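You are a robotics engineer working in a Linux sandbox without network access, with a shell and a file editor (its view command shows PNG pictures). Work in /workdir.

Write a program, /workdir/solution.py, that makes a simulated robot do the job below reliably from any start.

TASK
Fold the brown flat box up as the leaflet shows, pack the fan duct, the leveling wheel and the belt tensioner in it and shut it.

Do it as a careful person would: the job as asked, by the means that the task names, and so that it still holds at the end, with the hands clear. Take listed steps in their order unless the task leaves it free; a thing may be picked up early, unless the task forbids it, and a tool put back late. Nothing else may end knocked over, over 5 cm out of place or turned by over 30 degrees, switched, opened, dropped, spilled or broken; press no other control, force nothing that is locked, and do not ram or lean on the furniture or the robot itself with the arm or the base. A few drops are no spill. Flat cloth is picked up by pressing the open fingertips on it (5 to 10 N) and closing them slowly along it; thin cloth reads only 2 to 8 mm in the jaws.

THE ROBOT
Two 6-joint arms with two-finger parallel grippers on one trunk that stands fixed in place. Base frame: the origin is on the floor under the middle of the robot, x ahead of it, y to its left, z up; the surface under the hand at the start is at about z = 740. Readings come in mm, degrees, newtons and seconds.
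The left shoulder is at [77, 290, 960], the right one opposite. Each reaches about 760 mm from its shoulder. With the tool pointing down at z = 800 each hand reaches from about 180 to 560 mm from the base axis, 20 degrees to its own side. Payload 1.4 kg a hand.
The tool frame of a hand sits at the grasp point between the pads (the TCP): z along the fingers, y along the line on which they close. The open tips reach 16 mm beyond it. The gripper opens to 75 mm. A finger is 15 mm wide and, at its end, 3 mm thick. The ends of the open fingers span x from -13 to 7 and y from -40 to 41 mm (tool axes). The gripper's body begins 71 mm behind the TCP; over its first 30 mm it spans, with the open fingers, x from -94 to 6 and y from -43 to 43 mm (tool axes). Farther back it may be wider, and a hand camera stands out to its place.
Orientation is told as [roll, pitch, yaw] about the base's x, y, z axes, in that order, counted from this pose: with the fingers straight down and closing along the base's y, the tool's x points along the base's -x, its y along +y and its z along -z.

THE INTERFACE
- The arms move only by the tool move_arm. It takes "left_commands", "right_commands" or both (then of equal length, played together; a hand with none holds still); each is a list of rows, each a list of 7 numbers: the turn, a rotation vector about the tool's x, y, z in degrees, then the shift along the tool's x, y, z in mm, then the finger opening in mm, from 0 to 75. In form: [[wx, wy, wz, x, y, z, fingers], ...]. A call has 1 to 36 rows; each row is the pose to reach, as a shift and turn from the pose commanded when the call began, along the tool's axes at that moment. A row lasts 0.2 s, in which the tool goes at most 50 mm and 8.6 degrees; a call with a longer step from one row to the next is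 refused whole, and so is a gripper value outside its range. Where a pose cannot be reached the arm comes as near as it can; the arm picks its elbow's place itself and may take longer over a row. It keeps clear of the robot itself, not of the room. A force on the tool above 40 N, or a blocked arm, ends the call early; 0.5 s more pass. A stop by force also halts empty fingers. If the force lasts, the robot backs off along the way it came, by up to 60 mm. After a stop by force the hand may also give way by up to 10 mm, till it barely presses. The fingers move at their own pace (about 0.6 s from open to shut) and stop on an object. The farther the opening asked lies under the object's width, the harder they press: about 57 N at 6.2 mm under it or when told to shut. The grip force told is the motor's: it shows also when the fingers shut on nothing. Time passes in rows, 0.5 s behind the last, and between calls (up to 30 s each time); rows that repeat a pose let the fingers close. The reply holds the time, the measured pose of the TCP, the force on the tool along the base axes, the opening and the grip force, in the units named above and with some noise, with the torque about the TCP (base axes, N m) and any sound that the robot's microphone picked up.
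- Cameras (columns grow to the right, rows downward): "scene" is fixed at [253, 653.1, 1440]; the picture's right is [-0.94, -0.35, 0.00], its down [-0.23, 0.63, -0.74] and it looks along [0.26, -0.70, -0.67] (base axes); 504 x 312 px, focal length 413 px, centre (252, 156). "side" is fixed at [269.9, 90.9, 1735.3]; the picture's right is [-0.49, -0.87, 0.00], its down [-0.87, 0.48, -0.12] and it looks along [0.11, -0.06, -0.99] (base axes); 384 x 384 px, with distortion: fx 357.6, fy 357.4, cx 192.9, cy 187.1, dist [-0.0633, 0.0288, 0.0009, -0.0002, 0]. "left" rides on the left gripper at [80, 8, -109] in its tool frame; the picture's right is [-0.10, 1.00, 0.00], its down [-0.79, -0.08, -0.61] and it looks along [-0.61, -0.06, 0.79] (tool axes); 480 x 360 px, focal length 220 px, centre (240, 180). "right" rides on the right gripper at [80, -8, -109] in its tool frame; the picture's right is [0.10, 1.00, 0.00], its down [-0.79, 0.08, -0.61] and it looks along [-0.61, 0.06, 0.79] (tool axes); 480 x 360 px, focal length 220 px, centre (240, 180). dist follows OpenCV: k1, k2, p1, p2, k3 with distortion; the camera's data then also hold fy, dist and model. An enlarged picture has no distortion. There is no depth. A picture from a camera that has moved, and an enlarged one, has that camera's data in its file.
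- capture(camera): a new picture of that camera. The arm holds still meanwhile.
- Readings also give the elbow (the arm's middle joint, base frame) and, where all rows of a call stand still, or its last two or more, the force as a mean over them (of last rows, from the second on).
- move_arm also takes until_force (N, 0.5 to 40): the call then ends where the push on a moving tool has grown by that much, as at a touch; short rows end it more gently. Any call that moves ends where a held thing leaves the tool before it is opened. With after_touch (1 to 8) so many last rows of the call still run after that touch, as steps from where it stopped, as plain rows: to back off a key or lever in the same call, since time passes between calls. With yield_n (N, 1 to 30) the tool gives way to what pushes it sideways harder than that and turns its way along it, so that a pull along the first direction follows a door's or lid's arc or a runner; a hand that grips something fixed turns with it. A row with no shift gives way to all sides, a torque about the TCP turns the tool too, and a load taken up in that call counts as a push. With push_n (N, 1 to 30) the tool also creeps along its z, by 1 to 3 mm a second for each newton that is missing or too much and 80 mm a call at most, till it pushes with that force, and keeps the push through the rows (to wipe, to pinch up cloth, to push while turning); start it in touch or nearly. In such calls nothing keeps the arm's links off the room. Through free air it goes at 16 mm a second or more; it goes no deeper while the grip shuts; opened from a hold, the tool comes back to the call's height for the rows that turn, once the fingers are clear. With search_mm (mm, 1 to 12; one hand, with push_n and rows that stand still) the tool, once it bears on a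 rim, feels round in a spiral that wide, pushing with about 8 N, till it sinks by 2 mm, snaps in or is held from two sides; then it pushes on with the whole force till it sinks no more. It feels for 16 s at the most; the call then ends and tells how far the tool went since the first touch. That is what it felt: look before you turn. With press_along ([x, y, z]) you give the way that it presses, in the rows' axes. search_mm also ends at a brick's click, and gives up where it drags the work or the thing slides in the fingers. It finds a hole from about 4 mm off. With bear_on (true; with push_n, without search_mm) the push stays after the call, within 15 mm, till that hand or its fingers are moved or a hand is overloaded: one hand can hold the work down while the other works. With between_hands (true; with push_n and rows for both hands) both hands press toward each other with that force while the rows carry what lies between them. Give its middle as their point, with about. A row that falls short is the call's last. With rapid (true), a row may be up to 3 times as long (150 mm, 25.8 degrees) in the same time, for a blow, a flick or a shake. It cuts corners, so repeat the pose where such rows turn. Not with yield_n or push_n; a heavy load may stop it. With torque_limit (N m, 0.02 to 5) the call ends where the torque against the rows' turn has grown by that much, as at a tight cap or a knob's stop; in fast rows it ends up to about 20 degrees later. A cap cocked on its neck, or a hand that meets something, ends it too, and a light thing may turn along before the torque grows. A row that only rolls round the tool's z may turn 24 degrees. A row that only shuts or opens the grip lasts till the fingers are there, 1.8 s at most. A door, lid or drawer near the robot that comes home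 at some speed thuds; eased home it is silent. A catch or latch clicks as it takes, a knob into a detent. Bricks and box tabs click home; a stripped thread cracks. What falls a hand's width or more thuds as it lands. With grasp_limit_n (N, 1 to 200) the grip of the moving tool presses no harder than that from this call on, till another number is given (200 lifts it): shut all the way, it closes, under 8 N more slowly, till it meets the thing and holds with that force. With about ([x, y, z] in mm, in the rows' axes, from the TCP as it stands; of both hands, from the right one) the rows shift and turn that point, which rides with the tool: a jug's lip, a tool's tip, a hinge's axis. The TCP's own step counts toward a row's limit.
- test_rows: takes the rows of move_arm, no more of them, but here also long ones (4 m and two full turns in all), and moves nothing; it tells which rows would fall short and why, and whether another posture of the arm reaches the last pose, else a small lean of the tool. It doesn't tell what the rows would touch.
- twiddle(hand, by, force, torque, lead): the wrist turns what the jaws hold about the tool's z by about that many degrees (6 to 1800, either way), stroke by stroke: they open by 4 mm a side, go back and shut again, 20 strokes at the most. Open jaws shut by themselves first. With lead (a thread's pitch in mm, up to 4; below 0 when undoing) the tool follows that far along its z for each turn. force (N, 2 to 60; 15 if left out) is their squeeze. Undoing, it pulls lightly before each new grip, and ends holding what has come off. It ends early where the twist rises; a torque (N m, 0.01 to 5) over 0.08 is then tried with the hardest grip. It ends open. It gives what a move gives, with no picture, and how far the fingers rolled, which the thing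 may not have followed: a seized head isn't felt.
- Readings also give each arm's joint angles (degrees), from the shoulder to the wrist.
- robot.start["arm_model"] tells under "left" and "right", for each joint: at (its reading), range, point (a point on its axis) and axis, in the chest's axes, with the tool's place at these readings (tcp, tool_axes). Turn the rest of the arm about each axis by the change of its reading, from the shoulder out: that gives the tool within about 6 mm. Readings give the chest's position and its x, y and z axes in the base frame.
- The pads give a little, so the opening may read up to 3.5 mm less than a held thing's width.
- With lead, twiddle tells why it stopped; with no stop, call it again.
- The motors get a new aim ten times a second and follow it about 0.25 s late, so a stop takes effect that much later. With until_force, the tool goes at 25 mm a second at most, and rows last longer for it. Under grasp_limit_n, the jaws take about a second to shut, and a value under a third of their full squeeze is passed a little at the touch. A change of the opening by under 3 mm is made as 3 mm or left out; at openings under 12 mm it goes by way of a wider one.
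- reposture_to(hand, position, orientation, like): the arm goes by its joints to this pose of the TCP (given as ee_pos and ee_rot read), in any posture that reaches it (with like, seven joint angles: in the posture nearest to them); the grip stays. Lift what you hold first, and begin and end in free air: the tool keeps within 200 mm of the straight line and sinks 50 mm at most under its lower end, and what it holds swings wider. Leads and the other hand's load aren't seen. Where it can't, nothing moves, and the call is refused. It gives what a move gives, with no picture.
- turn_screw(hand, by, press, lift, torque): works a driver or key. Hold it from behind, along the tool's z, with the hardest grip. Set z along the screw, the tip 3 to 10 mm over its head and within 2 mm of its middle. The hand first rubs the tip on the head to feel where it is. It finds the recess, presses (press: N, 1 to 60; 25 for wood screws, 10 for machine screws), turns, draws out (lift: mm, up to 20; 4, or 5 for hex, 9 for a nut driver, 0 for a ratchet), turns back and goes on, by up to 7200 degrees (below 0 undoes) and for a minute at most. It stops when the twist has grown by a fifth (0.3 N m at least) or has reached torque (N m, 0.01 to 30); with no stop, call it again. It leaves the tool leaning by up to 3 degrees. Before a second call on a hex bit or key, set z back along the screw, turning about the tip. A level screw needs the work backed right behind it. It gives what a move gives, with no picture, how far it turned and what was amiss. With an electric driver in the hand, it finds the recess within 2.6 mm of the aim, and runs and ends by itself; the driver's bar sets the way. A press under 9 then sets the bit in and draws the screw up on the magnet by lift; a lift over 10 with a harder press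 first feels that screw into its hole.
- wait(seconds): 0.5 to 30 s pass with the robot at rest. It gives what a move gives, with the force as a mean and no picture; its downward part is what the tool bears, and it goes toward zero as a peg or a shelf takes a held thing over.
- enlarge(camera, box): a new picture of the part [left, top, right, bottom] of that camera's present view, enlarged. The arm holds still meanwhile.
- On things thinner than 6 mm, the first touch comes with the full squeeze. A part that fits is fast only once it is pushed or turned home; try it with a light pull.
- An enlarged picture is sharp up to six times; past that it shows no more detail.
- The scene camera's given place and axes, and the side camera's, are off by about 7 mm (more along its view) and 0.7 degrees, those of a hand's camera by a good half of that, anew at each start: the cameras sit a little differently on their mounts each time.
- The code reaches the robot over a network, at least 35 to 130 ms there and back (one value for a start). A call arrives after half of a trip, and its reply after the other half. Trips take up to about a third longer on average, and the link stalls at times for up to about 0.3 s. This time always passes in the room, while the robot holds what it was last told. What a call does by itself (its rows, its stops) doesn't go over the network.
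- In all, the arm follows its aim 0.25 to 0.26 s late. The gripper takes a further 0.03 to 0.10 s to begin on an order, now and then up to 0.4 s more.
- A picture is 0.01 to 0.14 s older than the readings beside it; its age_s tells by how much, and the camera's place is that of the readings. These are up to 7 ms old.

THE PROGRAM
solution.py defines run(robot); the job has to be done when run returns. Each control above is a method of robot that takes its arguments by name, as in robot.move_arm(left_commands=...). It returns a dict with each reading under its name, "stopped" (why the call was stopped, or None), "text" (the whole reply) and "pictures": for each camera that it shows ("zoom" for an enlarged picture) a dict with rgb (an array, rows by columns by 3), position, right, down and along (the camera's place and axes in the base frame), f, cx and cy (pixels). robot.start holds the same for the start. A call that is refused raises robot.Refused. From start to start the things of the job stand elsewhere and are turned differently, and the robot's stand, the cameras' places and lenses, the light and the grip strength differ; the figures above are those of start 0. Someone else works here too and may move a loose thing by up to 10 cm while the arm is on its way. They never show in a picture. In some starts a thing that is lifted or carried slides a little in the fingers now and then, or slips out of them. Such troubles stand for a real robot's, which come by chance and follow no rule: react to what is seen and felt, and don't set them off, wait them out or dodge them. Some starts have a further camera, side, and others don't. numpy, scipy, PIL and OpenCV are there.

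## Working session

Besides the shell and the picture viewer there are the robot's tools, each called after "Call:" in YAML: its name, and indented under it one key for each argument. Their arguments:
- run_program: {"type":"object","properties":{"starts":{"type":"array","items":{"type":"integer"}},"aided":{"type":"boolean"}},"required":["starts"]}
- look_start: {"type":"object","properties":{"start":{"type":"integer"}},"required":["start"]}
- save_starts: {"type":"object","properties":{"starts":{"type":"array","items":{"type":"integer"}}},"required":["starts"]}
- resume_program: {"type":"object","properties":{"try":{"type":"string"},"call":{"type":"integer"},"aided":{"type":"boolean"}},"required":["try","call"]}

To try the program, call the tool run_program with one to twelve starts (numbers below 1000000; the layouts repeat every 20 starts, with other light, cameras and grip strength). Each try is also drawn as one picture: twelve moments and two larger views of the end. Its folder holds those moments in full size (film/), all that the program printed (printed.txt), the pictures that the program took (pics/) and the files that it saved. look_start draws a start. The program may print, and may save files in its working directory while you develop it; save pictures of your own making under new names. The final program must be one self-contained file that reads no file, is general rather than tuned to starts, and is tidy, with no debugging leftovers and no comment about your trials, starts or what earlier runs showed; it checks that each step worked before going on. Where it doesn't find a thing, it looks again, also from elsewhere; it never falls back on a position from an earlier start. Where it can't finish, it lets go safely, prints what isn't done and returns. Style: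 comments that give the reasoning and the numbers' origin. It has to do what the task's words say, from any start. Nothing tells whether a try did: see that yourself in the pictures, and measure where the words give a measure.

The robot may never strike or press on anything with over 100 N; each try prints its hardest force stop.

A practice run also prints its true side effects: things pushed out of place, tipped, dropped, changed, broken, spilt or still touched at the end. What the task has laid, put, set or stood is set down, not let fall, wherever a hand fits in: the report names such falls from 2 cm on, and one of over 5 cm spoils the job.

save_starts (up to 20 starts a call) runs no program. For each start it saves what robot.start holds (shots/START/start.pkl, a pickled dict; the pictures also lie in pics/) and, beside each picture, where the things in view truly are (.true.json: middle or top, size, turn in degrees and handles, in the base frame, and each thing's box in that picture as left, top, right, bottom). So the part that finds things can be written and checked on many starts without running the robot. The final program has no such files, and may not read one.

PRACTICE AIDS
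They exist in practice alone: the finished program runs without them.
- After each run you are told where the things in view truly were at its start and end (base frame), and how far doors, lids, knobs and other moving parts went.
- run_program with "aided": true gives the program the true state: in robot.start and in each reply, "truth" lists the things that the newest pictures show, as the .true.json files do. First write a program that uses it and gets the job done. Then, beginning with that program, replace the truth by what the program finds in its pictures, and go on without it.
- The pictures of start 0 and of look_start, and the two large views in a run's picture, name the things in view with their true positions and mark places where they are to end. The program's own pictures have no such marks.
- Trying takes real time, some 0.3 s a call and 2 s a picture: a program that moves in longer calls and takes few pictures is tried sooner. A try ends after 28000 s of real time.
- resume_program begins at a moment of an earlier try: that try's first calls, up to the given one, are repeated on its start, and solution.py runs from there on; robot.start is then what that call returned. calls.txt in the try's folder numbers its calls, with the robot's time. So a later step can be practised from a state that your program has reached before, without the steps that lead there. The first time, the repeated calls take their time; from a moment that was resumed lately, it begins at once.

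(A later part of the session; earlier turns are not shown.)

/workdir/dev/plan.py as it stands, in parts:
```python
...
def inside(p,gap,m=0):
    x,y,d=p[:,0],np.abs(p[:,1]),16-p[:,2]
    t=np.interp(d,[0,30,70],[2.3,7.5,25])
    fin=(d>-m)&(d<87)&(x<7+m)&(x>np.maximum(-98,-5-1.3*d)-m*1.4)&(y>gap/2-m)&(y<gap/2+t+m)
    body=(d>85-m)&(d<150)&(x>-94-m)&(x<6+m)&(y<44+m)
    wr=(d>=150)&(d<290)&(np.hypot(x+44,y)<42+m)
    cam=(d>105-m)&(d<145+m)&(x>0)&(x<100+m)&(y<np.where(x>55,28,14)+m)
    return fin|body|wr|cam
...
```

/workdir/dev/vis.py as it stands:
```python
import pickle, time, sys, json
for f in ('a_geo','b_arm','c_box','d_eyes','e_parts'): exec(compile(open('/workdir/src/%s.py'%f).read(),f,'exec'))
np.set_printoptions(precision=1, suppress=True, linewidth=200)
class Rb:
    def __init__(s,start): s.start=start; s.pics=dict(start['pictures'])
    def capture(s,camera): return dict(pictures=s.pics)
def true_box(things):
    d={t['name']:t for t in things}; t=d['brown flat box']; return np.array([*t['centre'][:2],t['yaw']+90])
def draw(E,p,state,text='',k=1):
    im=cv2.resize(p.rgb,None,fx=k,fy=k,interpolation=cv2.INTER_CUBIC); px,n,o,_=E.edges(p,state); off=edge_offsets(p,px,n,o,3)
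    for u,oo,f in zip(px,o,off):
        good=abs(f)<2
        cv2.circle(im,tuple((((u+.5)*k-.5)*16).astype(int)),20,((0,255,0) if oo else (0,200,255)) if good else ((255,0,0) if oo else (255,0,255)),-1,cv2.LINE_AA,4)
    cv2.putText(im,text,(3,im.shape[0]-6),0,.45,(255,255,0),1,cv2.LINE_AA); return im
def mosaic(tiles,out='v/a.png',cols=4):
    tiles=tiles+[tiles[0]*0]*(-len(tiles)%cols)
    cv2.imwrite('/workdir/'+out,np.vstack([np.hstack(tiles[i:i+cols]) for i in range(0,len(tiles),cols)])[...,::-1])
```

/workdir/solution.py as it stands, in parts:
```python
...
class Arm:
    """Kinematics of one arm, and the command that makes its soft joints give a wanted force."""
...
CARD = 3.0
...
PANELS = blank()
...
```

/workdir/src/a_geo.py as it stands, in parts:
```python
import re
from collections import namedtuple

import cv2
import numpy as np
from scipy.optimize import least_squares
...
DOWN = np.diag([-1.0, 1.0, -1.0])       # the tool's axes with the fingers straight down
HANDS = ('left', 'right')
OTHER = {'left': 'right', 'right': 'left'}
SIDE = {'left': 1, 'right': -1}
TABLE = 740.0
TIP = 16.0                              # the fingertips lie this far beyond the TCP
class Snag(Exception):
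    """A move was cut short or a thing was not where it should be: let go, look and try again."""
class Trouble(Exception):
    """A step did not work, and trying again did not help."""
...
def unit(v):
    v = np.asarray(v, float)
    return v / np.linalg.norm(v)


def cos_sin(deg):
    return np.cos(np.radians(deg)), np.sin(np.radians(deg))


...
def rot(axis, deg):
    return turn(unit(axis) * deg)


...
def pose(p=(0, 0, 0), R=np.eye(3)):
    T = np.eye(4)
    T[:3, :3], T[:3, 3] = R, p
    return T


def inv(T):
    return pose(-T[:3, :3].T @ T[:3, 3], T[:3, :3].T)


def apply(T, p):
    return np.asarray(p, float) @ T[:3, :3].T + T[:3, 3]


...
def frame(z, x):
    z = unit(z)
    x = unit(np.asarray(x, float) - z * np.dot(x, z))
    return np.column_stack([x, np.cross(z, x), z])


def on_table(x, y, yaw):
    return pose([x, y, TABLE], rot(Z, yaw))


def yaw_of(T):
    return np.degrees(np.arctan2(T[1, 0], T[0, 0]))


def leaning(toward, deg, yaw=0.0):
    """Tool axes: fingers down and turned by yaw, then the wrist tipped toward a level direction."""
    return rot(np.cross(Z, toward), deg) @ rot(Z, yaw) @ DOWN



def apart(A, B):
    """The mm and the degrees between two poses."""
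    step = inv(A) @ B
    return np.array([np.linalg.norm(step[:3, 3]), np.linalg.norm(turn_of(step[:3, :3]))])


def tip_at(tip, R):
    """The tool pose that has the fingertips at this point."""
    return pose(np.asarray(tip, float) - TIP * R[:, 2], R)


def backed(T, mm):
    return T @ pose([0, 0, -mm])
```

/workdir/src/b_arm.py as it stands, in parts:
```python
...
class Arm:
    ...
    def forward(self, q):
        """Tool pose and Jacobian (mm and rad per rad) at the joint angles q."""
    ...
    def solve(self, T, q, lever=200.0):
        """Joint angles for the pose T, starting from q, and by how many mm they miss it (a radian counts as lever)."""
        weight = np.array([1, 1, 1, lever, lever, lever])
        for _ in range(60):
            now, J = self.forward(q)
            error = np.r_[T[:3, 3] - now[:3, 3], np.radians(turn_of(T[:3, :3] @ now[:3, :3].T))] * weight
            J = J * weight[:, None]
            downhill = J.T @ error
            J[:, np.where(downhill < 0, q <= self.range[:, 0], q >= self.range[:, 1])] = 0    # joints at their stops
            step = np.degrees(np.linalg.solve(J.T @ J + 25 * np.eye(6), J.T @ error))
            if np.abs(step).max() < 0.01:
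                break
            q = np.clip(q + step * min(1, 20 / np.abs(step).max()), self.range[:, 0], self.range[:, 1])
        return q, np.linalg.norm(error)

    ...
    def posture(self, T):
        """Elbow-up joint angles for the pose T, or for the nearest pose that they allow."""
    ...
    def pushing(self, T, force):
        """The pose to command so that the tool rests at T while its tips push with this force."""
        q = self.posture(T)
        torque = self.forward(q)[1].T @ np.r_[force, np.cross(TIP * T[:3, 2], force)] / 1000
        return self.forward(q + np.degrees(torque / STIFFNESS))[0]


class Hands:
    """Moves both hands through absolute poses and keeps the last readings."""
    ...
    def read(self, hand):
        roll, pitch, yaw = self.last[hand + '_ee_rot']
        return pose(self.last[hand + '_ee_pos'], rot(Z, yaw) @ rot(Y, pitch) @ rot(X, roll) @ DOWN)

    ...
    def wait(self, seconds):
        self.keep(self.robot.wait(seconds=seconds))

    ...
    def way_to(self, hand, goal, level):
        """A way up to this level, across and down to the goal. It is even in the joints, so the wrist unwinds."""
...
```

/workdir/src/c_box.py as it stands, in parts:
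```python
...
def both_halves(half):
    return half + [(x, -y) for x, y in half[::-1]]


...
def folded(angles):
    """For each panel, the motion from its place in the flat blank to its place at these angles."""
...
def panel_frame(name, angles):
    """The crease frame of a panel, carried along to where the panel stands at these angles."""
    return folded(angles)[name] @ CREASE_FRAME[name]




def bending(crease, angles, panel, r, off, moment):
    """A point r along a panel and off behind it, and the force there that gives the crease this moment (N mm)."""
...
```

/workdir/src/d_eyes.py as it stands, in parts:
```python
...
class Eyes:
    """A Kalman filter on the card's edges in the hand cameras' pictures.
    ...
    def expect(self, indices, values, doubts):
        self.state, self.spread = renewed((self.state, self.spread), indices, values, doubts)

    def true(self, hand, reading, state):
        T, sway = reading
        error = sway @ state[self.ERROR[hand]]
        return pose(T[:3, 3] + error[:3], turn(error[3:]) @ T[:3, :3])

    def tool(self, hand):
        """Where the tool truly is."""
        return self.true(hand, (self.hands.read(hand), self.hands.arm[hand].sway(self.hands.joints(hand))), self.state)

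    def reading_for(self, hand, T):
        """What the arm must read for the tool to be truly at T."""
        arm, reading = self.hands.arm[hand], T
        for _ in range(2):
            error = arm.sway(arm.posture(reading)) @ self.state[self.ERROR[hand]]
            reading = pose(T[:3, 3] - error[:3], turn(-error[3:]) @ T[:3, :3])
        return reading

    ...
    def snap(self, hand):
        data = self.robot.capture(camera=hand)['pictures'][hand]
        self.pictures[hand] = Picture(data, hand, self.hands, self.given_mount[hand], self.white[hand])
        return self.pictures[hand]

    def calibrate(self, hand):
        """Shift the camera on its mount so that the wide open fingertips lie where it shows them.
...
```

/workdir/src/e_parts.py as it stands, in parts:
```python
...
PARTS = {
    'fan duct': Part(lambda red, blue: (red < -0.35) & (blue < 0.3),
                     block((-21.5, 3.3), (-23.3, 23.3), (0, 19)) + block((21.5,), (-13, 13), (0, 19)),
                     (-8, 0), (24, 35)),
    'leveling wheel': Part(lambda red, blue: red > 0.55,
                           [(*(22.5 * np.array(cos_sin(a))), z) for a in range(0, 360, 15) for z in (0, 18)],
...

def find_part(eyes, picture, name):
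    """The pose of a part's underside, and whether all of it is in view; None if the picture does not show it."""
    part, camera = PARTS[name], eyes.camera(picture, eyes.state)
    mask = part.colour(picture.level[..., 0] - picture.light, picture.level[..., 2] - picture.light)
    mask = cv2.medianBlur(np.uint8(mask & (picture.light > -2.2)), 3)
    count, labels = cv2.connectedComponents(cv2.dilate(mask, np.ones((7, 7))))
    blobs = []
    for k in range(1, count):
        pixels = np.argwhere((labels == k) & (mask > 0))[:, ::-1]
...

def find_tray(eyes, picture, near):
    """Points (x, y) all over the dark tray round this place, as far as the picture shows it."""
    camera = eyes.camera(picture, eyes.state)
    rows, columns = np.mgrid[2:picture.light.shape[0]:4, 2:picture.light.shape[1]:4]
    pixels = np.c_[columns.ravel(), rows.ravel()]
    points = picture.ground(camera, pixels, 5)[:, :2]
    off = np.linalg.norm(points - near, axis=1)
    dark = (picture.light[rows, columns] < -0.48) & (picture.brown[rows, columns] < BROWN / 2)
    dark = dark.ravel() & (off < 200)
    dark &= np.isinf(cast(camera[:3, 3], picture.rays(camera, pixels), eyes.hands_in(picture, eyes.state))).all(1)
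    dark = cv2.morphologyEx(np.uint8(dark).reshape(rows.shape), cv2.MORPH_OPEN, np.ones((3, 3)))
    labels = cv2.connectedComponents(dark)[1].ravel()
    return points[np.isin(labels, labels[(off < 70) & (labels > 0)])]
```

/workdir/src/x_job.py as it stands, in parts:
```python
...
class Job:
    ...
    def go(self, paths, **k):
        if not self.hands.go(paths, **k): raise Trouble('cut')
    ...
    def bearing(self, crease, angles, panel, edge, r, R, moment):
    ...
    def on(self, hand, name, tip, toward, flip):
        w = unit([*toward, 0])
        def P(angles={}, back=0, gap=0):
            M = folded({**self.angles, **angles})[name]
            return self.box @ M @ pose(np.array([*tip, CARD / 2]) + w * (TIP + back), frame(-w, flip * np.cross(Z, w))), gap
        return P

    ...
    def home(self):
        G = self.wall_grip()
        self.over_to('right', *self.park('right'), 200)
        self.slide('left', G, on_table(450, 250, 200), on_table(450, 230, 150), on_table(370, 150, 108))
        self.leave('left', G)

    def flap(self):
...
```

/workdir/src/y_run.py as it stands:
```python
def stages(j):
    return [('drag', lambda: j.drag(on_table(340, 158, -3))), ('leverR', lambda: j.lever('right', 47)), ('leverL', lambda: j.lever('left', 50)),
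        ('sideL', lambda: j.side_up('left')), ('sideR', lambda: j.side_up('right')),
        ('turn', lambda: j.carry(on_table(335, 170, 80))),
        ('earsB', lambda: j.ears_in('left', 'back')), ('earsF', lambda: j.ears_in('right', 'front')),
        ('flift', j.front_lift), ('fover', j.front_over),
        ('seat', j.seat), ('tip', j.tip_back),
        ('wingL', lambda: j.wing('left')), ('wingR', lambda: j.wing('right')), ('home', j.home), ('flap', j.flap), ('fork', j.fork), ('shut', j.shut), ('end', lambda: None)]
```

```bash
cd /workdir; cat > dev/q2.py <<'E'
exec(open('/workdir/dev/vis.py').read())
S=pickle.load(open('shots/0/start.pkl','rb')); A={h:Arm(S,h) for h in HANDS}
a=A['right']
for lean in range(0,40,4):
    T=tip_at([685,-300,TABLE+8],leaning(-X,lean,0)); t=time.time(); q=a.posture(T); print(lean,q,apart(a.forward(q)[0],T),'%.3f'%(time.time()-t))
E
python3 dev/q2.py
```

```text
0 [ 0.  89.3 24.  58.6 90.  -0. ] [133.4   8.2] 0.059
4 [ 0.  89.3 24.  58.6 90.  -0. ] [133.3   4. ] 0.077
8 [ 0.  89.4 24.  58.6 90.  -0. ] [133.3   0. ] 0.076
12 [ 0.  89.6 24.  58.5 90.  -0. ] [133.5   4.1] 0.106
16 [ 0.  89.8 24.  58.3 90.  -0. ] [134.1   8.1] 0.107
20 [ 0.  90.2 24.  57.7 90.  -0. ] [135.5  12. ] 0.104
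24 [ 0.  90.6 24.  55.9 90.  -0. ] [132.9  14.5] 0.106
28 [ 0.  84.9 24.  48.5 90.  -0. ] [50.7  5.4] 0.106
32 [ 0.  76.3 35.1 36.5 90.  -0. ] [0. 0.] 0.002
36 [ 0.  69.7 50.2 24.1 90.  -0. ] [0. 0.] 0.002
```

```bash
cd /workdir; python3 - <<'E'
p='/workdir/src/b_arm.py'; s=open(p).read()
s=s.replace('''            downhill = J.T @ error
            J[:, np.where(downhill < 0, q <= self.range[:, 0], q >= self.range[:, 1])] = 0    # joints at their stops
            step = np.degrees(np.linalg.solve(J.T @ J + 25 * np.eye(6), J.T @ error))
''','''            for _ in range(3):      # a joint that would go past its stop is left out, and the others make up for it
                step = np.degrees(np.linalg.solve(J.T @ J + 25 * np.eye(6), J.T @ error))
                J[:, np.where(step < 0, q <= self.range[:, 0], q >= self.range[:, 1])] = 0
''')
open(p,'w').write(s)
E
python3 dev/q2.py
```

```text
0 [ 0.  81.5 24.  43.  90.  -0. ] [ 3.8 31.5] 0.030
4 [ 0.  81.4 24.  43.2 90.  -0. ] [ 3.3 27.3] 0.011
8 [ 0.  81.4 24.  43.4 90.  -0. ] [ 2.8 23.2] 0.011
12 [ 0.  81.4 24.  43.5 90.  -0. ] [ 2.3 19. ] 0.010
16 [ 0.  81.4 24.  43.7 90.  -0. ] [ 1.8 14.9] 0.010
20 [ 0.  81.4 24.  43.8 90.  -0. ] [ 1.3 10.7] 0.009
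24 [ 0.  81.5 24.  43.9 90.  -0. ] [0.8 6.6] 0.008
28 [ 0.  81.5 24.  44.  90.  -0. ] [0.3 2.5] 0.008
32 [ 0.  76.3 35.1 36.5 90.  -0. ] [0. 0.] 0.002
36 [ 0.  69.7 50.2 24.1 90.  -0. ] [0. 0.] 0.001
```

```bash
cd /workdir; git init -q 2>/dev/null; rm -rf .git; rm src/x_job.py src/y_run.py; cat > src/f_worker.py <<'E'


# ---------------------------------------------------------------- working on the box

PARKS = {'left': pose([330, 330, 950], DOWN), 'right': pose([330, -170, 950], DOWN)}
NO_FORCE = (0, 0, 0)

# The room on the table (box frame) that the card and the fingers round it need while the box is flat, while its
# front is folded, and after that. The tray must stay outside it.
FLAT_ROOM = both_halves([(-165, 135), (-30, 155), (50, 155), (230, 122), (275, 70)])
FRONT_ROOM = both_halves([(-190, 100), (275, 115)])
BOX_ROOM = both_halves([(-85, 95), (110, 95)])


class Worker:
    """Puts fingers where they are meant to be on the box, moves the box about, looks, and tries again."""

    def __init__(self, robot):
        self.hands = Hands(robot)
        self.eyes = Eyes(robot, self.hands)
        self.go, self.wait, self.angles = self.hands.go, self.hands.wait, self.eyes.angles
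        self.cases = [{}]       # the angles that the step under way may leave behind
        self.held = None        # the left tool's pose on the box while it holds it by a wall
        self.tray = self.first_tray = np.zeros((0, 2))
        self.places = {}        # where each part was last seen

    # ---- hands

    def at(self, hand, T, gap, force=NO_FORCE, box=None):
        """The row that truly brings the tool to the pose T of the box frame, where it pushes with this force."""
        box = self.eyes.box() if box is None else box
        return self.hands.arm[hand].pushing(self.eyes.reading_for(hand, box @ T), box[:3, :3] @ force), gap

    def aim(self, hand, tip, R, force=NO_FORCE, gap=0.0, finger=0):
        """Like at, for a fingertip: that on the tool's +y side (finger=1), the other (-1) or their middle (0)."""
        return self.at(hand, tip_at(tip - R[:, 1] * finger * gap / 2, R), gap, force)

    def tip(self, hand, finger=0):
        return apply(inv(self.eyes.box()) @ self.eyes.tool(hand), [0, finger * self.hands.gap(hand) / 2, TIP])

    def steer(self, hand, legs, gain, trim=NO_FORCE, **options):
        """Play legs of aims (tip, R, force, gap, finger); each makes up for a share of the last one's miss."""
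        for leg in legs:
            self.go({hand: [self.aim(hand, np.add(tip, trim), *more) for tip, *more in leg]}, **options)
            trim = trim + gain * (leg[-1][0] - self.tip(hand, *leg[-1][4:]))
            trim *= 25 / max(np.linalg.norm(trim), 25)
        return trim

    def holder(self, hand, spot, toward, lean, yaw):
        """Rows for a hand that holds the card down with its shut fingers: by height, press and sideways push."""
        def row(z, press=0.0, push=NO_FORCE):
            return self.aim(hand, [*spot, z], leaning(toward, lean, yaw), push - press * Z)
        return row

    @staticmethod
    def landing(holder, press):
        """A holder's way down. The press grows only in touch, for in the air it would throw the soft arm off."""
        return [holder(14), holder(8), holder(4, press / 4)] + [holder(CARD, press * s) for s in (0.5, 0.8, 1)]

    def travel(self, **goals):
        """Take hands to rows through the air, with their tips 30 mm over the highest card."""
        motions = folded(self.angles())
        top = max(apply(motions[name], [(x, y, 0) for x, y in PANELS[name][3]])[:, 2].max() for name in PANELS)
        level = TABLE + max(top, 40) + 30 + TIP
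        self.go({h: self.hands.way_to(h, goal, level) for h, goal in goals.items()}, mm=45, deg=8)

    def park(self, hand):
        if any(apart(self.hands.command[hand][0], PARKS[hand]) > 10):
            self.travel(**{hand: (PARKS[hand], 75)})

    def let_go(self):
        """Open the fingers a little and draw them back along themselves."""
        self.held = None
        for hand in HANDS:
            T, gap = self.hands.read(hand), min(self.hands.gap(hand) + 20, 75)
            with suppress(Snag):
                self.go({hand: [(T, gap), (T, gap), (backed(T, 55), gap)]}, grasp_limit_n=200)

    # ---- eyes

    def look(self, hands=HANDS, slack=1.0):
        if not self.eyes.look(hands, self.cases, slack):
            raise Snag('the box is not where it was')
        self.cases = [{}]

    def approach(self, **aims):
        """Bring hands to the rows that their functions give, and look from there till they are truly there."""
        before = self.eyes.box()
        for _ in range(3):
            goals = {h: aim() for h, aim in aims.items()}
            self.travel(**goals)
            self.look(list(aims))
            if any(apart(before, self.eyes.box()) > [30, 12]):
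                raise Snag('the box has moved')
            if all(all(apart(goals[h][0], aim()[0]) < [9, 5]) for h, aim in aims.items()):
                break

    def find_box(self, stray=(168, 60)):
        """Look for the box from above where it last was, and then from elsewhere."""
        self.park('right')
        x, y = np.clip(self.eyes.box()[:2, 3], [320, 130], [420, 330])
        for dx, dy in ((-40, 0), (-40, 140), (50, -30), (-70, 60)):
            self.travel(left=(pose([x + dx, y + dy, 980], DOWN), 75))
            if self.eyes.look(HANDS, self.cases, 10, stray):
                self.cases = [{}]
                return
        raise Trouble('the box is nowhere to be seen')

    def find_part(self, name):
        """Look for a part in the last pictures, and then from several places along the table."""
        for spot in (None, (330, -170), (400, -60), (300, 20), (380, -300)):
            if spot:
                self.park('left')
                self.travel(right=(pose([*spot, 950], DOWN), 75))
                self.eyes.snap('right')
            for hand in ('right',) if spot else ('right', 'left'):
                found = part_in(self.eyes, self.eyes.pictures[hand], name)
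                if found:
                    self.places[name] = found[0]
                    return
        raise Trouble(f'the {name} is nowhere to be seen')

    def survey(self):
        """Calibrate the cameras by the fingertips, and find the blank, the parts and their tray."""
        for hand in HANDS:
            for x, y in ((290, 250), (270, 330), (350, 400), (0, 0)):
                if self.eyes.calibrate(hand) or not x:
                    break
                self.travel(**{hand: (pose([x, SIDE[hand] * y, 950], DOWN), 75)})
        self.eyes.expect(Eyes.BOX, [400, 120, 0], 1)        # the middle of the search, which spans the arms' reach
        self.find_box(stray=(252, 180))
        for name in PARTS:
            self.find_part(name)
        near = np.mean([T[:2, 3] for T in self.places.values()], axis=0)
        self.tray = self.first_tray = np.vstack([near, *(tray_in(self.eyes, p, near) for p in self.eyes.pictures.values())])

    # ---- moving the box

    def crowded(self, box, room, margin):
        planes = ConvexHull(room).equations
        tray = (self.tray - box[:2, 3]) @ box[:2, :2]
        return ((tray @ planes[:, :2].T + planes[:, 2]).max(1) < margin).any()

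    def cleared(self, place, room):
        """This place (x, y, yaw) for the box, moved to the left till the tray is 15 mm outside the room."""
        place = np.array(place, float)
        while self.crowded(on_table(*place), room, 15):
            place[1] += 5
        return place

    def slide(self, grip, gap, places, room, press=0.0):
        """Slide the box through these places with the left hand, which grips it or presses on it."""
        path, last = [], self.eyes.state[Eyes.BOX]
        for place in places:
            for s in (0.25, 0.5, 0.75, 1):
                step = self.cleared(last + s * (place - last), room)
                way = np.r_[place[:2] - last[:2], 0] @ on_table(*step)[:3, :3]
                friction = 0.5 * press * way / max(np.linalg.norm(way), 20)
                path.append(self.at('left', grip, gap, friction - press * Z, on_table(*step)))
            last = step
        try:
            self.go({'left': path}, mm=20 if press else 25, deg=6, rest=1)
        finally:
            box = self.eyes.tool('left') @ inv(grip)
            self.eyes.expect(Eyes.BOX, [*box[:2, 3], last[2] + yaw_of(inv(on_table(*last)) @ box)], [10, 10, 4])

    def drag(self, place, room):
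        """Move the flat blank by pressing both fingertips on its bottom. Far away, the hand leans to reach."""
        far = np.linalg.norm((self.eyes.box()[:3, 3] - self.hands.arm['left'].shoulder)[:2])
        grip = tip_at([0, 0, CARD], leaning(-X, np.clip((far - 420) / 4, 0, 35)))

        def over(z, press=0.0):
            return self.at('left', pose([0, 0, z]) @ grip, 75, -press * Z)
        self.approach(left=lambda: over(70))
        self.go({'left': [over(8), over(0, 6), over(0, 13)]})
        now = self.eyes.state[Eyes.BOX]
        self.slide(grip, 75, [np.r_[place[:2], np.clip(place[2], now[2] - 60, now[2] + 60)]], room, press=13)
        self.go({'left': [over(0, 8), over(2), over(70)]})
        self.look(['left'])

    def take(self, grip):
        """Grip a wall of the box with the left hand."""
        self.approach(left=lambda: self.at('left', backed(grip, 55), 40))
        self.go({'left': [self.at('left', grip, 40), self.at('left', grip, 0)]}, mm=25, rest=2)
        self.held = grip

    def release(self, slack=3.0):
        grip, self.held = self.held, None
        self.go({'left': [(self.hands.command['left'][0], 30)] * 2 + [self.at('left', backed(grip, 65), 30)]}, mm=25)
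        self.look(['left'], slack)

    def carry(self, place, room):
        """Move the box by a side wall, and keep hold of it.

        The wrist turns far enough for the left wall up to a yaw of about 100 degrees, and for the right one
        from 60 on. A box that turns its lid to the robot goes round by a wide way, so the lid clears the stand.
        """
        yaw = self.eyes.state[2]
        if self.held is None and max(yaw, place[2]) < 100:
            wall = panel_frame('left side', self.angles())
            self.take(tip_at(apply(wall, [24, 0, 0]), leaning(Y, 90 - self.angles()['left side'])))
        elif self.held is None:
            self.take(tip_at([-20, -81.5, 20], leaning(Y, 0, 180)))
        round_about = [np.array(via) for via in ((450, 230, 150), (450, 250, 200))
                       if min(yaw, place[2]) + 10 < via[2] < max(yaw, place[2]) - 10]
        self.slide(self.held, 0, round_about[::1 if place[2] > yaw else -1] + [place], room)

    def clear_away(self):
        """Park the right hand, and see from there where the tray is now."""
        self.park('right')
        self.tray = np.vstack([self.first_tray, tray_in(self.eyes, self.eyes.snap('right'), self.first_tray[0])])

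    def move_box(self, place, room):
        """See to it that the box lies free at about this place, where both hands reach what comes next."""
        for _ in range(4):
            off = apart(self.eyes.box(), on_table(*self.cleared(place, room)))
            if self.held is None and all(off < [22, 7]) and not self.crowded(self.eyes.box(), room, 0):
                return
            self.clear_away()
            if self.angles()['left side'] < 60:
                self.drag(self.cleared(place, room), room)
            else:
                self.carry(self.cleared(place, room), room)
                self.release()
        raise Snag('the box does not get to its place')

    def achieve(self, what, done, step, *where):
        """Do a step, with the box where it needs it, till the pictures show that it has worked."""
        lost = False
        for _ in range(5):
            try:
                if lost:
                    self.let_go()
                    self.find_box()
                    lost = False
                if not done():
                    if where:
                        self.move_box(*where)
                    step()
                if done():
                    return
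                print(f'{what}: not yet')
            except Snag as snag:
                print(f'{what}: {snag}')
                lost = True
        raise Trouble(f'could not {what}')
E
cat > src/g_job.py <<'E'


# ---------------------------------------------------------------- the job
# Creases spring back: a fold keeps a third of its angle if that is small, and 0.6 of it if it is large and held
# for some seconds. So each is bent far beyond its mark. A crease yields at about 1.7 N mm for each mm of its
# length; that gives the moments below.

HOLD = 24.0     # N with which one hand keeps the blank from sliding while the other pushes on an edge
LOCKED = {'front wall': 89, 'wall top': 85, 'inner wall': 94,
          'left side': 89, 'right side': 89, 'left front ear': 90, 'right front ear': 90}


class Job(Worker):
    """The steps of the leaflet. Coordinates are in the box frame."""

    def outcomes(self, name, angles, *also):
        """Note the angles that a crease may be left at, and the creases that may change a little with it."""
        self.cases = [{name: a, **{other: self.angles()[other] for other in also}} for a in angles]

    # ---- sides

    def start_side(self, other):
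        """Give a side crease a first bend, so that a finger gets under its edge.

        No finger gets under flat card. So this side is held down, and the other hand presses on the opposite
        edge and lifts it by friction: the whole blank hinges up on the held side's crease.
        """
        hand = OTHER[other]
        s, name = SIDE[hand], other + ' side'
        holder = self.holder(other, [0, -s * 96], -s * Y, 25, 0)

        def finger(y, z, force=NO_FORCE):
            return self.aim(hand, [0, s * y, z], leaning(s * Y, 12), np.multiply(force, [1, s, 1]), 50, s)

        def arc(a, press=12):
            (c, n), lift = cos_sin(a), 1 + min(0.12 * a, 2)
            return finger(-86 + 206 * c, 1 + 206 * n, [0, -press * c - lift * n, -press * n + lift * c])
        self.approach(**{other: lambda: holder(70), hand: lambda: finger(140, 70)})
        self.outcomes(name, (18, 3), hand + ' side')
        self.go({other: self.landing(holder, HOLD), hand: [finger(138, 14), finger(138, 6), finger(138, -1, -4 * Z)]})
        self.go({other: [holder(CARD, HOLD), holder(CARD, HOLD, 4 * s * Y)],
                 hand: [finger(124, -1, [0, -4, -4]), finger(120, -1, [0, -12, -4])]}, mm=12)
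        self.go({hand: [arc(a) for a in np.linspace(0, 50, 10)]}, mm=12)
        self.wait(3)
        self.go({hand: [arc(a) for a in (40, 30, 20)] + [arc(12, 3), finger(140, 55)]}, mm=25)
        self.go({other: [holder(8), holder(70)], hand: [finger(140, 70)]})
        self.look(slack=12)

    def side_up(self, hand):
        """Slip the shut fingers under a side, and push it up and far over while the bottom is held."""
        s, other, name = SIDE[hand], OTHER[hand], hand + ' side'
        holder = self.holder(other, [0, -s * 15], -s * Y, 25, 0)

        def finger(y, z):
            return self.aim(hand, [0, s * y, z], leaning(s * Y, 33))

        def arc(a):
            R = leaning(s * Y, np.interp(a, [45, 80, 105, 140], [33, 14, 12, 30]))
            moment = np.clip((a - first) / 14, 0, 1) * np.interp(a, [35, 60, 75, 90], [150, 210, 210, 175])
            return bearing(name, {name: a}, name, 43.5, np.interp(a, [100, 135], [27, 31]), R, moment)
        self.approach(**{other: lambda: holder(70), hand: lambda: finger(140, 70)})
        first = self.angles()[name]
        self.outcomes(name, (80, 55, 25), hand + ' front ear', hand + ' back ear')
        self.go({other: self.landing(holder, HOLD) + [holder(CARD, HOLD, 3 * s * Y)],
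                 hand: [finger(138, 24)] * 4 + [finger(y, SCOOP) for y in (135, 125, 114)]})
        trim = self.steer(hand, [[arc(a) for a in (min(first + 8, 35), 40, 55, 65, 75)]], 0.8 * Z, mm=10)
        self.steer(hand, [[arc(a) for a in leg] for leg in ((90, 105, 118), (133, 148), (156,))],
                   0.4 * Y + 0.8 * Z, trim, mm=10)
        self.wait(3.5)
        self.go({hand: [finger(70, 30), finger(90, 40), finger(115, 45), finger(115, 70)],
                 other: [holder(CARD, HOLD)]}, mm=25)
        self.go({other: [holder(8), holder(70)]})
        self.look(slack=5)

    # ---- ears

    def ear_in(self, which, end):
        """Sweep an ear round with the side of the shut fingers: the left hand at the back, the right at the front."""
        name, hand = f'{which} {end} ear', 'left' if end == 'back' else 'right'
        if end == 'back':
            holder = self.holder('right', [-48, 15], -X, 32, -90)
        else:
            holder = self.holder('left', [25, 25], X, 25, -90)
        fingers = np.array([[x, y * (2.3 + 0.17 * d), -d] for d in np.linspace(0, 26, 5)
                            for x in (7, -5 - 1.1 * d) for y in (1, -1)])       # the corners of their last 26 mm

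        def arc(a, off=0.0):
            angles = {**self.angles(), name: a}
            inward = panel_frame(name, angles)[:3, 2]
            toward = (X * (10 if end == 'back' else -22) - 12 * inward) * [1, 1, 0]
            R = leaning(toward, np.linalg.norm(toward), 0 if end == 'back' else SIDE[which] * np.clip(a, 0, 75))
            point, force = bending(name, angles, name, 34, CARD / 2 + off, 0 if off else 55 * np.clip(a / 30, 0, 1))
            corners = fingers @ R.T
            foremost = np.average(corners, axis=0, weights=np.exp(corners @ inward / 2))
            return point - [*foremost[:2], 5], R, force

        def above(a, off):
            tip, R, _ = arc(a, off)
            return self.aim(hand, [*tip[:2], 75], R)
        first = np.clip(self.angles()[name] - 10, 0, 40)
        self.approach(**{OTHER[hand]: lambda: holder(70), hand: lambda: above(first, 12)})
        self.outcomes(name, (84, 50, 10), which + ' side')
        self.go({OTHER[hand]: self.landing(holder, 14), hand: [above(first, 12), self.aim(hand, *arc(first, 12))]})
        legs = np.linspace(first, 60, 4), (80, 100, 120), (137, 152)
        self.steer(hand, [[arc(a) for a in leg] for leg in legs], 0.6, mm=14)
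        self.wait(3)
        self.go({hand: [self.aim(hand, *arc(140, 10)), above(140, 10)],
                 OTHER[hand]: [holder(CARD, 14), holder(8), holder(70)]}, mm=25)
        self.look(slack=3)

    # ---- front

    def front_edge_height(self):
        return apply(panel_frame('inner wall', self.angles()), [42, 0, -CARD / 2])[2]

    def start_front(self):
        """Press on the inner wall's edge and lift it by friction, so that a finger gets under it afterwards."""
        holder = self.holder('left', [25, 25], X, 25, -90)

        def finger(x, z, push=0.0, lift=0.0):
            return self.aim('right', [x, 0, z], leaning(-X, 12, -90), [push, 0, lift], 50, -1)
        self.approach(left=lambda: holder(70), right=lambda: finger(-175, 70))
        self.cases = [{'front wall': a / 8, 'wall top': a, 'inner wall': a / 4} for a in (20, 0, 45)]
        self.go({'left': self.landing(holder, HOLD), 'right': [finger(-173, 14), finger(-173, 6), finger(-173, -1, 0, -4)]})
        self.go({'left': [holder(CARD, HOLD), holder(CARD, HOLD, -5 * X)],
                 'right': [finger(-158, -1, 4, -4), finger(-154, -1, 11, -4)]}, mm=12)
        # The edge's own way round the double crease, with a force that turns from pressing on it to lifting it.
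        self.go({'right': [finger(-155, 7, 11, 2), finger(-152, 17, 10, 3), finger(-146, 26, 9, 3),
                           finger(-138, 32, 7, 2.5), finger(-130, 36, 5, 2)]}, mm=6)
        self.wait(2.5)
        self.go({'right': [finger(-150, 40), finger(-178, 50), finger(-178, 70)],
                 'left': [holder(CARD, HOLD), holder(8), holder(70)]}, mm=25)
        self.look(slack=5)

    def front_over(self):
        """Raise the front wall, roll the inner wall over the ears, and pinch the two together."""
        holder = self.holder('left', [25, 25], X, 25, -90)

        def finger(x, z, lean, gap=0.0, press=0.0, y=0.0):
            return self.aim('right', [x, y, z], leaning(-X, lean, -90), -press * Z, gap, 1)

        def rising(a):
            load = np.clip((a - first) / 14, 0, 1)
            angles = {'front wall': a, 'wall top': 8 * load, 'inner wall': 8 * load}
            R = leaning(-X, np.interp(a, [30, 70], [33, 20]), -90)
            return *bearing('front wall', angles, 'inner wall', 42, 26, R, 230 * load), 0, 1

        def rolling(a, gap, lean):
            """One finger rolls the inner wall while the other, opening, stays outside and backs the front wall."""
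            P = panel_frame('inner wall', {'front wall': 90, 'wall top': a / 2, 'inner wall': a / 2})
            force = np.maximum(P[:3, 2] * 8 * min(a / 28, 1), [0, -8, -8])
            return apply(P, [28, 0, -2.5]) - [1.5, 0, 1.5], leaning(-X, lean, -90), force, gap, 1
        self.approach(left=lambda: holder(70), right=lambda: finger(-178, 70, 33))
        first = self.angles()['front wall']
        self.cases = [LOCKED] + [{**{name: self.angles()[name] for name in LOCKED}, 'front wall': a, 'wall top': b,
                                  'inner wall': b / 2} for a, b in ((60, 60), (45, 25), (10, 20))]
        self.go({'left': self.landing(holder, HOLD) + [holder(CARD, HOLD, -3 * X)],
                 'right': [finger(-176, 24, 33)] * 4 + [finger(x, SCOOP, 33) for x in (-172, -160, -149)]})
        legs = (min(first + 6, 24), 30), (45, 60), (75, 88)
        trim = self.steer('right', [[rising(a) for a in leg] for leg in legs], 0.8, mm=10)
        legs = (((25, 0, 20), (40, 10, 20)), ((55, 25, 20), (70, 45, 18)),
                ((85, 58, 16), (100, 58, 14)), ((110, 45, 12), (120, 36, 8)))
        y = self.steer('right', [[rolling(*v) for v in leg] for leg in legs], 0.8, trim, mm=8, deg=3, rest=1)[1]
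        for row in (finger(-37, 23, 4, 31, 8, y), finger(-37, 11, 2, 31, 4, y), finger(-64, 11, 2, 0, 0, y)):
            self.go({'right': [row]}, mm=6, deg=3, rest=2)
        # As the pinch eases, the fingers slide down the walls and wipe the tabs toward their slots.
        for squeeze, z, press in ((25, 11, 4), (12, 8, 8), (8, 5, 10), (8, 3, 12)):
            self.go({'right': [finger(-64, z, 2, 0, press, y)]}, mm=6, rest=3, grasp_limit_n=squeeze)
        self.go({'right': [finger(-53, 8, 2, 20, 0, y)]}, rest=2, grasp_limit_n=200)
        self.go({'right': [finger(-48, 15, 2, 30), finger(-48, 85, 2, 30)],
                 'left': [holder(CARD, HOLD), holder(8), holder(70)]}, mm=20)
        self.look(slack=5)

    def seat_tabs(self):
        """Press on the wall's top over both tabs till they click home."""
        def fingers(z, press=0.0):
            return self.aim('right', [-62, 0, z], leaning(-X, 5), -press * Z, 75)
        self.park('left')
        self.approach(right=lambda: fingers(100))
        self.cases = [LOCKED, {'front wall': 60, 'wall top': 60, 'inner wall': 30}]
        self.go({'right': [fingers(56), fingers(50)]}, rest=1)
        for press in (8, 16, 26):
            self.go({'right': [fingers(46, press - 4), fingers(46, press)]}, rest=2)
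        self.go({'right': [fingers(52), fingers(110)]})
        self.look(['right'], slack=3)

    # ---- back wall and lid

    def back_wall_up(self, place):
        """Tip the box up by its front wall, over the back crease: the lid stays on the table and bends up on it."""
        grip = tip_at([-63.2, 0, 22], leaning(Y, 15, -90))
        self.clear_away()
        self.take(grip)
        self.slide(grip, 0, [self.cleared(place, BOX_ROOM)], BOX_ROOM)
        self.outcomes('back wall', (36, 15), 'lid')

        def tipped(a):
            hinge = pose([0, 0, -3 * min(a / 20, 1)]) @ inv(folded({'back wall': a})['back wall'])
            return self.at('left', hinge @ grip, 0)
        level = self.eyes.tool('left')
        try:
            self.go({'left': [tipped(a) for a in np.linspace(0, 84, 10)]}, mm=25, rest=1)
            self.wait(4)
        finally:        # whatever happens, the box is set down before it is let go
            reached = apart(level, self.eyes.tool('left'))[1]
            self.go({'left': [tipped(a) for a in np.linspace(reached, 0, 9)[1:]]}, mm=25, rest=1)
        self.release(slack=8)

    def pinch(self, hand, name, tip, toward, flip):
        """Rows for a hand that holds a panel by its faces, with its tips at a point of the blank, from a side."""
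        side = unit([*toward, 0])
        grip = tip_at([*tip, CARD / 2], frame(-side, flip * np.cross(Z, side)))

        def row(angles={}, back=0.0, gap=0.0):
            return self.at(hand, folded({**self.angles(), **angles})[name] @ backed(grip, back), gap)
        return row

    def twist(self, hand, pinch, peak, rest, seconds):
        """Bend a pinched panel to the peak angles, hold it, ease it back to about where it will rest, and let go."""
        def ramp(a, b, count):
            return [pinch({name: a[name] + s * (b[name] - a[name]) for name in b}) for s in np.linspace(0, 1, count)[1:]]
        self.go({hand: ramp(self.angles(), peak, 11)}, rest=1)
        self.wait(seconds)
        self.go({hand: ramp(peak, rest, 5) + [pinch(rest, gap=28)] * 2 + [pinch(rest, 60, 28)]}, mm=25)

    def wing_in(self, which, place):
        """The left hand turns the box so that the right one can roll a wing over, from the lid's free end."""
        s, name = SIDE[which], which + ' lid wing'
        pinch = self.pinch('right', name, (203, s * 103), (0.966, s * 0.26), -s)
        if self.held is None:
            self.clear_away()
        self.carry(self.cleared(place, BOX_ROOM), BOX_ROOM)
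        self.approach(right=lambda: pinch(back=55, gap=45))
        self.outcomes(name, (90, 55, 10), 'back wall', 'lid', 'lid flap')
        self.go({'right': [pinch(gap=45), pinch()]}, mm=25, rest=2)
        self.twist('right', pinch, {name: 165, 'back wall': 41}, {name: 92, 'back wall': 39}, 5)
        self.look(['right'], slack=6)

    def flap_in(self):
        """Fold the flap to about 62 degrees. Short of square, it presses on the front wall and holds the lid shut."""
        holder = self.holder('right', [-15, 10], [-1, 0.3, 0], 28, -90)
        pinch = self.pinch('left', 'lid flap', (248, 0), (1, 0), 1)
        self.approach(left=lambda: pinch(back=55, gap=45))
        self.approach(right=lambda: holder(70))
        self.outcomes('lid flap', (62, 30, 0), 'back wall', 'lid')
        self.go({'right': self.landing(holder, 16)})
        self.go({'left': [pinch(gap=45), pinch()]}, mm=25, rest=2)
        self.twist('left', pinch, {'back wall': 16, 'lid': 0, 'lid flap': 116},
                   {'back wall': 33, 'lid': 0, 'lid flap': 62}, 3)
        self.go({'right': [holder(8), holder(70)]})
        self.look(slack=4)

    # ---- packing

    def packed(self, name):
        """Whether a part lies on the bottom, out of the way of the wings and the flap."""
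        low, high = np.percentile(apply(inv(self.eyes.box()) @ self.places[name], PARTS[name].shape), (0, 100), axis=0)
        return low[0] > -50 and high[0] < 68 and low[1] > -74 and high[1] < 74 and low[2] < 13

    def pack(self, name):
        """Take a part across its width and set it down in its berth. The hand leans alike at both ends."""
        part, world, shoulder = PARTS[name], np.eye(4), self.hands.arm['right'].shoulder
        self.park('left')
        for _ in range(5):
            place = self.places[name]
            tip, berth = apply(place, [*part.grip, 4]), apply(self.eyes.box(), [*part.berth, 0])
            heading = np.degrees(np.arctan2(*(tip - shoulder)[1::-1]))
            yaw = heading if name == 'leveling wheel' else heading + (yaw_of(place) - heading + 90) % 180 - 90
            # The arm reaches 480 mm with upright fingers and 4.6 mm more for each degree; 15 degrees clear the back.
            lean = np.clip((max(np.linalg.norm((p - shoulder)[:2]) for p in (tip, berth)) - 455) / 4.6, 15, 38)
            R = rot(Z, yaw) @ leaning(-X, lean)
            if self.hovering(tip_at(tip + 70 * Z, R), name):
                break
        else:
            raise Snag(f'the {name} does not show clearly')
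        tip = apply(self.places[name], [*part.grip, 4])
        offset = rot(Z, yaw_of(self.places[name]) - yaw) @ [*part.grip, 0]

        def source(z, gap):
            return self.at('right', tip_at(tip + z * Z, R), gap, box=world)

        def target(z, gap, shift=NO_FORCE):
            return self.aim('right', offset + shift + [*part.berth, CARD + 4 + z], leaning(-X, lean), gap=gap)
        self.go({'right': [source(25, 75), source(0, 75)]}, mm=20, rest=1)
        self.go({'right': [source(0, 0)]}, rest=3, grasp_limit_n=30)
        self.go({'right': [source(28, 0)]}, mm=15)
        if self.hands.gap('right') < 12:
            raise Snag(f'the {name} is not in the fingers')
        try:
            # It travels low, and rises over the 46 mm wall only 130 mm before its berth.
            self.go({'right': [target(56, 0, 130 * unit(apply(inv(self.eyes.box()), tip) * [1, 1, 0])), target(56, 0)]})
            self.look(['right'])
            self.go({'right': [target(56, 0), target(15, 0), target(-1.5, 0)]}, mm=12, rest=1)
        except Snag:
            T = self.hands.read('right')
            self.go({'right': [(pose([*T[:2, 3], TABLE + TIP + 6], T[:3, :3]), 0)]}, mm=10, until_force=6)
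            raise
        gap = self.hands.gap('right') + 12
        self.go({'right': [target(-1.5, gap)] * 2 + [target(30, gap), target(85, 75)]}, mm=20, grasp_limit_n=200)
        self.look(['right'], slack=3)
        self.eyes.pictures['left'] = self.eyes.pictures['right']
        self.find_part(name)

    def hovering(self, T, name):
        """Look at a part from the pose T; tells whether it lies where it was last seen, and all in view."""
        self.travel(right=self.at('right', T, 75, box=np.eye(4)))
        last, found = self.places[name], part_in(self.eyes, self.eyes.snap('right'), name)
        if not found:
            self.find_part(name)
            return False
        self.places[name], whole = found
        turned = 0 if name == 'leveling wheel' else abs((yaw_of(inv(last) @ found[0]) + 90) % 180 - 90)
        return whole and apart(last, found[0])[0] < 15 and turned < 10

    # ---- shutting

    def lid_shut(self):
        angles = self.angles()
        return angles['back wall'] > 78 and angles['back wall'] + angles['lid'] > 172

    def shut(self):
        """The left hand brings the lid down, and the right fingers, standing on the front wall, guide its flap in."""
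        def heel(x, z, lean, press=0.0):
            """The right fingertips, by the corner on which they stand."""
            R = leaning(-X, lean, 180)
            return self.aim('right', [x, 0, z] + 5 * R[:, 0], R, -press * Z, 55)

        def corner(wall, lid, back=0.0, up=0.0, push=0.0):
            """The left fingers behind the lid's free end."""
            end = apply(panel_frame('lid', {'back wall': wall, 'lid': lid}), [123, 0, 0])
            return self.aim('left', end + [7 + back, 0, up - 22], leaning(X, 8, -90), -push * X)

        def face(wall, lid, push, r=65, lean=57):
            """The left fingertips on the lid's outer face."""
            P = panel_frame('lid', {'back wall': wall, 'lid': lid})
            return self.aim('left', apply(P, [r, 0, -2]), leaning(X, lean, -90), push * P[:3, 2])
        self.park('left')
        x = -63.5
        self.approach(right=lambda: heel(x, 85, 36))
        for attempt in range(3):
            self.go({'right': [heel(x, 53, 36), heel(x, 48, 36)] + [heel(x, 46, 36, f) for f in (4, 10, 16)]}, rest=1)
            self.look(['right'], slack=2)
            miss = -60.5 - self.tip('right')[0]      # there the heel stands 3.5 mm inside the wall's outer face
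            if abs(miss) < 1.7 or attempt == 2:
                break
            x += np.clip(miss, -6, 6)
        wall, lid = self.angles()['back wall'], self.angles()['lid']
        self.approach(left=lambda: corner(wall, lid, 18, 60))
        self.cases = [{'back wall': a, 'lid': b, 'lid flap': c}
                      for a, b, c in ((88, 94, 86), (80, 72, 65), (60, 45, 65), (48, 15, 62))]
        self.go({'left': [corner(wall, lid, 18), corner(wall, lid)]
                 + [corner(wall + (75 - wall) * s, lid + max(12 - lid, 0) * s, push=2) for s in np.linspace(0.2, 1, 5)]},
                mm=20)
        self.go({'left': [face(85, 20, 2, 105, 15), face(90, 30, 2, 90, 25), face(90, 45, 2.5, 75, 42), face(90, 64, 3)]},
                mm=15)
        # The flap's edge now lies on the right fingers. As they straighten up, they push it over the inside.
        self.go({'right': [heel(x, 46, lean, 16) for lean in (31, 24, 17, 8)]}, deg=3, rest=1)
        for lid, push in ((74, 5), (82, 8)):
            self.go({'left': [face(90, lid, push)]}, mm=4, rest=1)
        self.go({'right': [heel(x, 46, 8, 8), heel(x, 47, 12), heel(x - 10, 53, 18), heel(x - 45, 85, 30)]}, mm=10)
        if self.tip('left')[2] < 57:        # a flap that stands on the wall keeps the tip at 62 mm
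            for lid, push in ((88, 8), (92, 14)):
                self.go({'left': [face(90, lid, push)]}, mm=3, rest=2)
            self.wait(3)
            self.go({'left': [face(90, 92, 7)]}, mm=4)
        self.go({'left': [face(90, lid, 0) for lid in (84, 72, 50)]}, mm=5)
        self.go({'left': [(pose([0, 0, 90]) @ self.hands.command['left'][0], 0)]})
        self.wait(5)
        self.look(slack=4)

    # ---- all of it

    def steps(self):
        """Each step as (what, check, action, and where the box must lie for it)."""
        def over(name, angle):
            return lambda: self.angles()[name] > angle
        # The box comes 100 mm nearer at most, for a far blank means a far table edge.
        x = max(325, self.eyes.state[0] - 100)
        flat, turned = ((x, 120, 0), FLAT_ROOM), ((x + 5, 170, 80), FRONT_ROOM)
        packing, shutting = ((x + 15, 90, 65), BOX_ROOM), ((x + 30, 140, 108), BOX_ROOM)
        for h in HANDS:
            yield f'start the {h} side', over(h + ' side', 13), partial(self.start_side, h), *flat
        for h in HANDS:
            yield f'fold the {h} side up', over(h + ' side', 68), partial(self.side_up, h), *flat
        for end in ('back', 'front'):
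            for h in HANDS[::-1]:
                yield f'fold the {h} {end} ear in', over(f'{h} {end} ear', 68), partial(self.ear_in, h, end), *turned
        yield 'start the front wall', lambda: self.front_edge_height() > 10.5, self.start_front, *turned
        yield 'fold the front wall up and over', over('front wall', 82), self.front_over, *turned
        clicks = self.hands.clicks
        yield 'seat the tabs', lambda: self.hands.clicks >= 2, self.seat_tabs, *turned
        self.eyes.lock(LOCKED)
        yield 'fold the back wall up', over('back wall', 27), partial(self.back_wall_up, (x + 20, 140, 90))
        for h, place in zip(HANDS, ((420, 260, 242), (455, 250, 266))):
            yield f'fold the {h} wing in', over(h + ' lid wing', 82), partial(self.wing_in, h, place)
        yield 'fold the flap in', over('lid flap', 46), self.flap_in, *packing
        for name in PARTS:
            yield f'pack the {name}', partial(self.packed, name), partial(self.pack, name), *packing
        yield 'shut the lid', self.lid_shut, self.shut, *shutting
E
cat > src/h_run.py <<'E'


def run(robot):
    job = Job(robot)
    try:
        job.survey()
        for step in job.steps():
            job.achieve(*step)
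        print('The box is folded, packed and shut.')
    except (Trouble, Snag, robot.Refused) as trouble:
        print(f'Not done: {trouble}. The steps after it are left undone.')
        job.let_go()
    for hand in HANDS:
        with suppress(Snag, robot.Refused):
            job.park(hand)
E
python3 - <<'E'
p='/workdir/src/a_geo.py'; s=open(p).read()
s=s.replace("from collections import namedtuple\n","from collections import namedtuple\nfrom contextlib import suppress\nfrom functools import partial\n",1); open(p,'w').write(s)
p='/workdir/src/e_parts.py'; s=open(p).read()
s=s.replace("def find_part(","def part_in(").replace("def find_tray(","def tray_in("); open(p,'w').write(s)
p='/workdir/src/d_eyes.py'; s=open(p).read()
s=s.replace('''    def true(self, hand''','''    def lock(self, angles):
        """These creases keep these angles from now on."""
        self.expect([self.ANGLE[name] for name in angles], list(angles.values()), 1)
        self.locked = set(angles)

    def true(self, hand'''); open(p,'w').write(s)
E
sed -i 's/find_part(/part_in(/; s/find_tray(/tray_in(/' dev/v8.py
```

```text
(no output)
```

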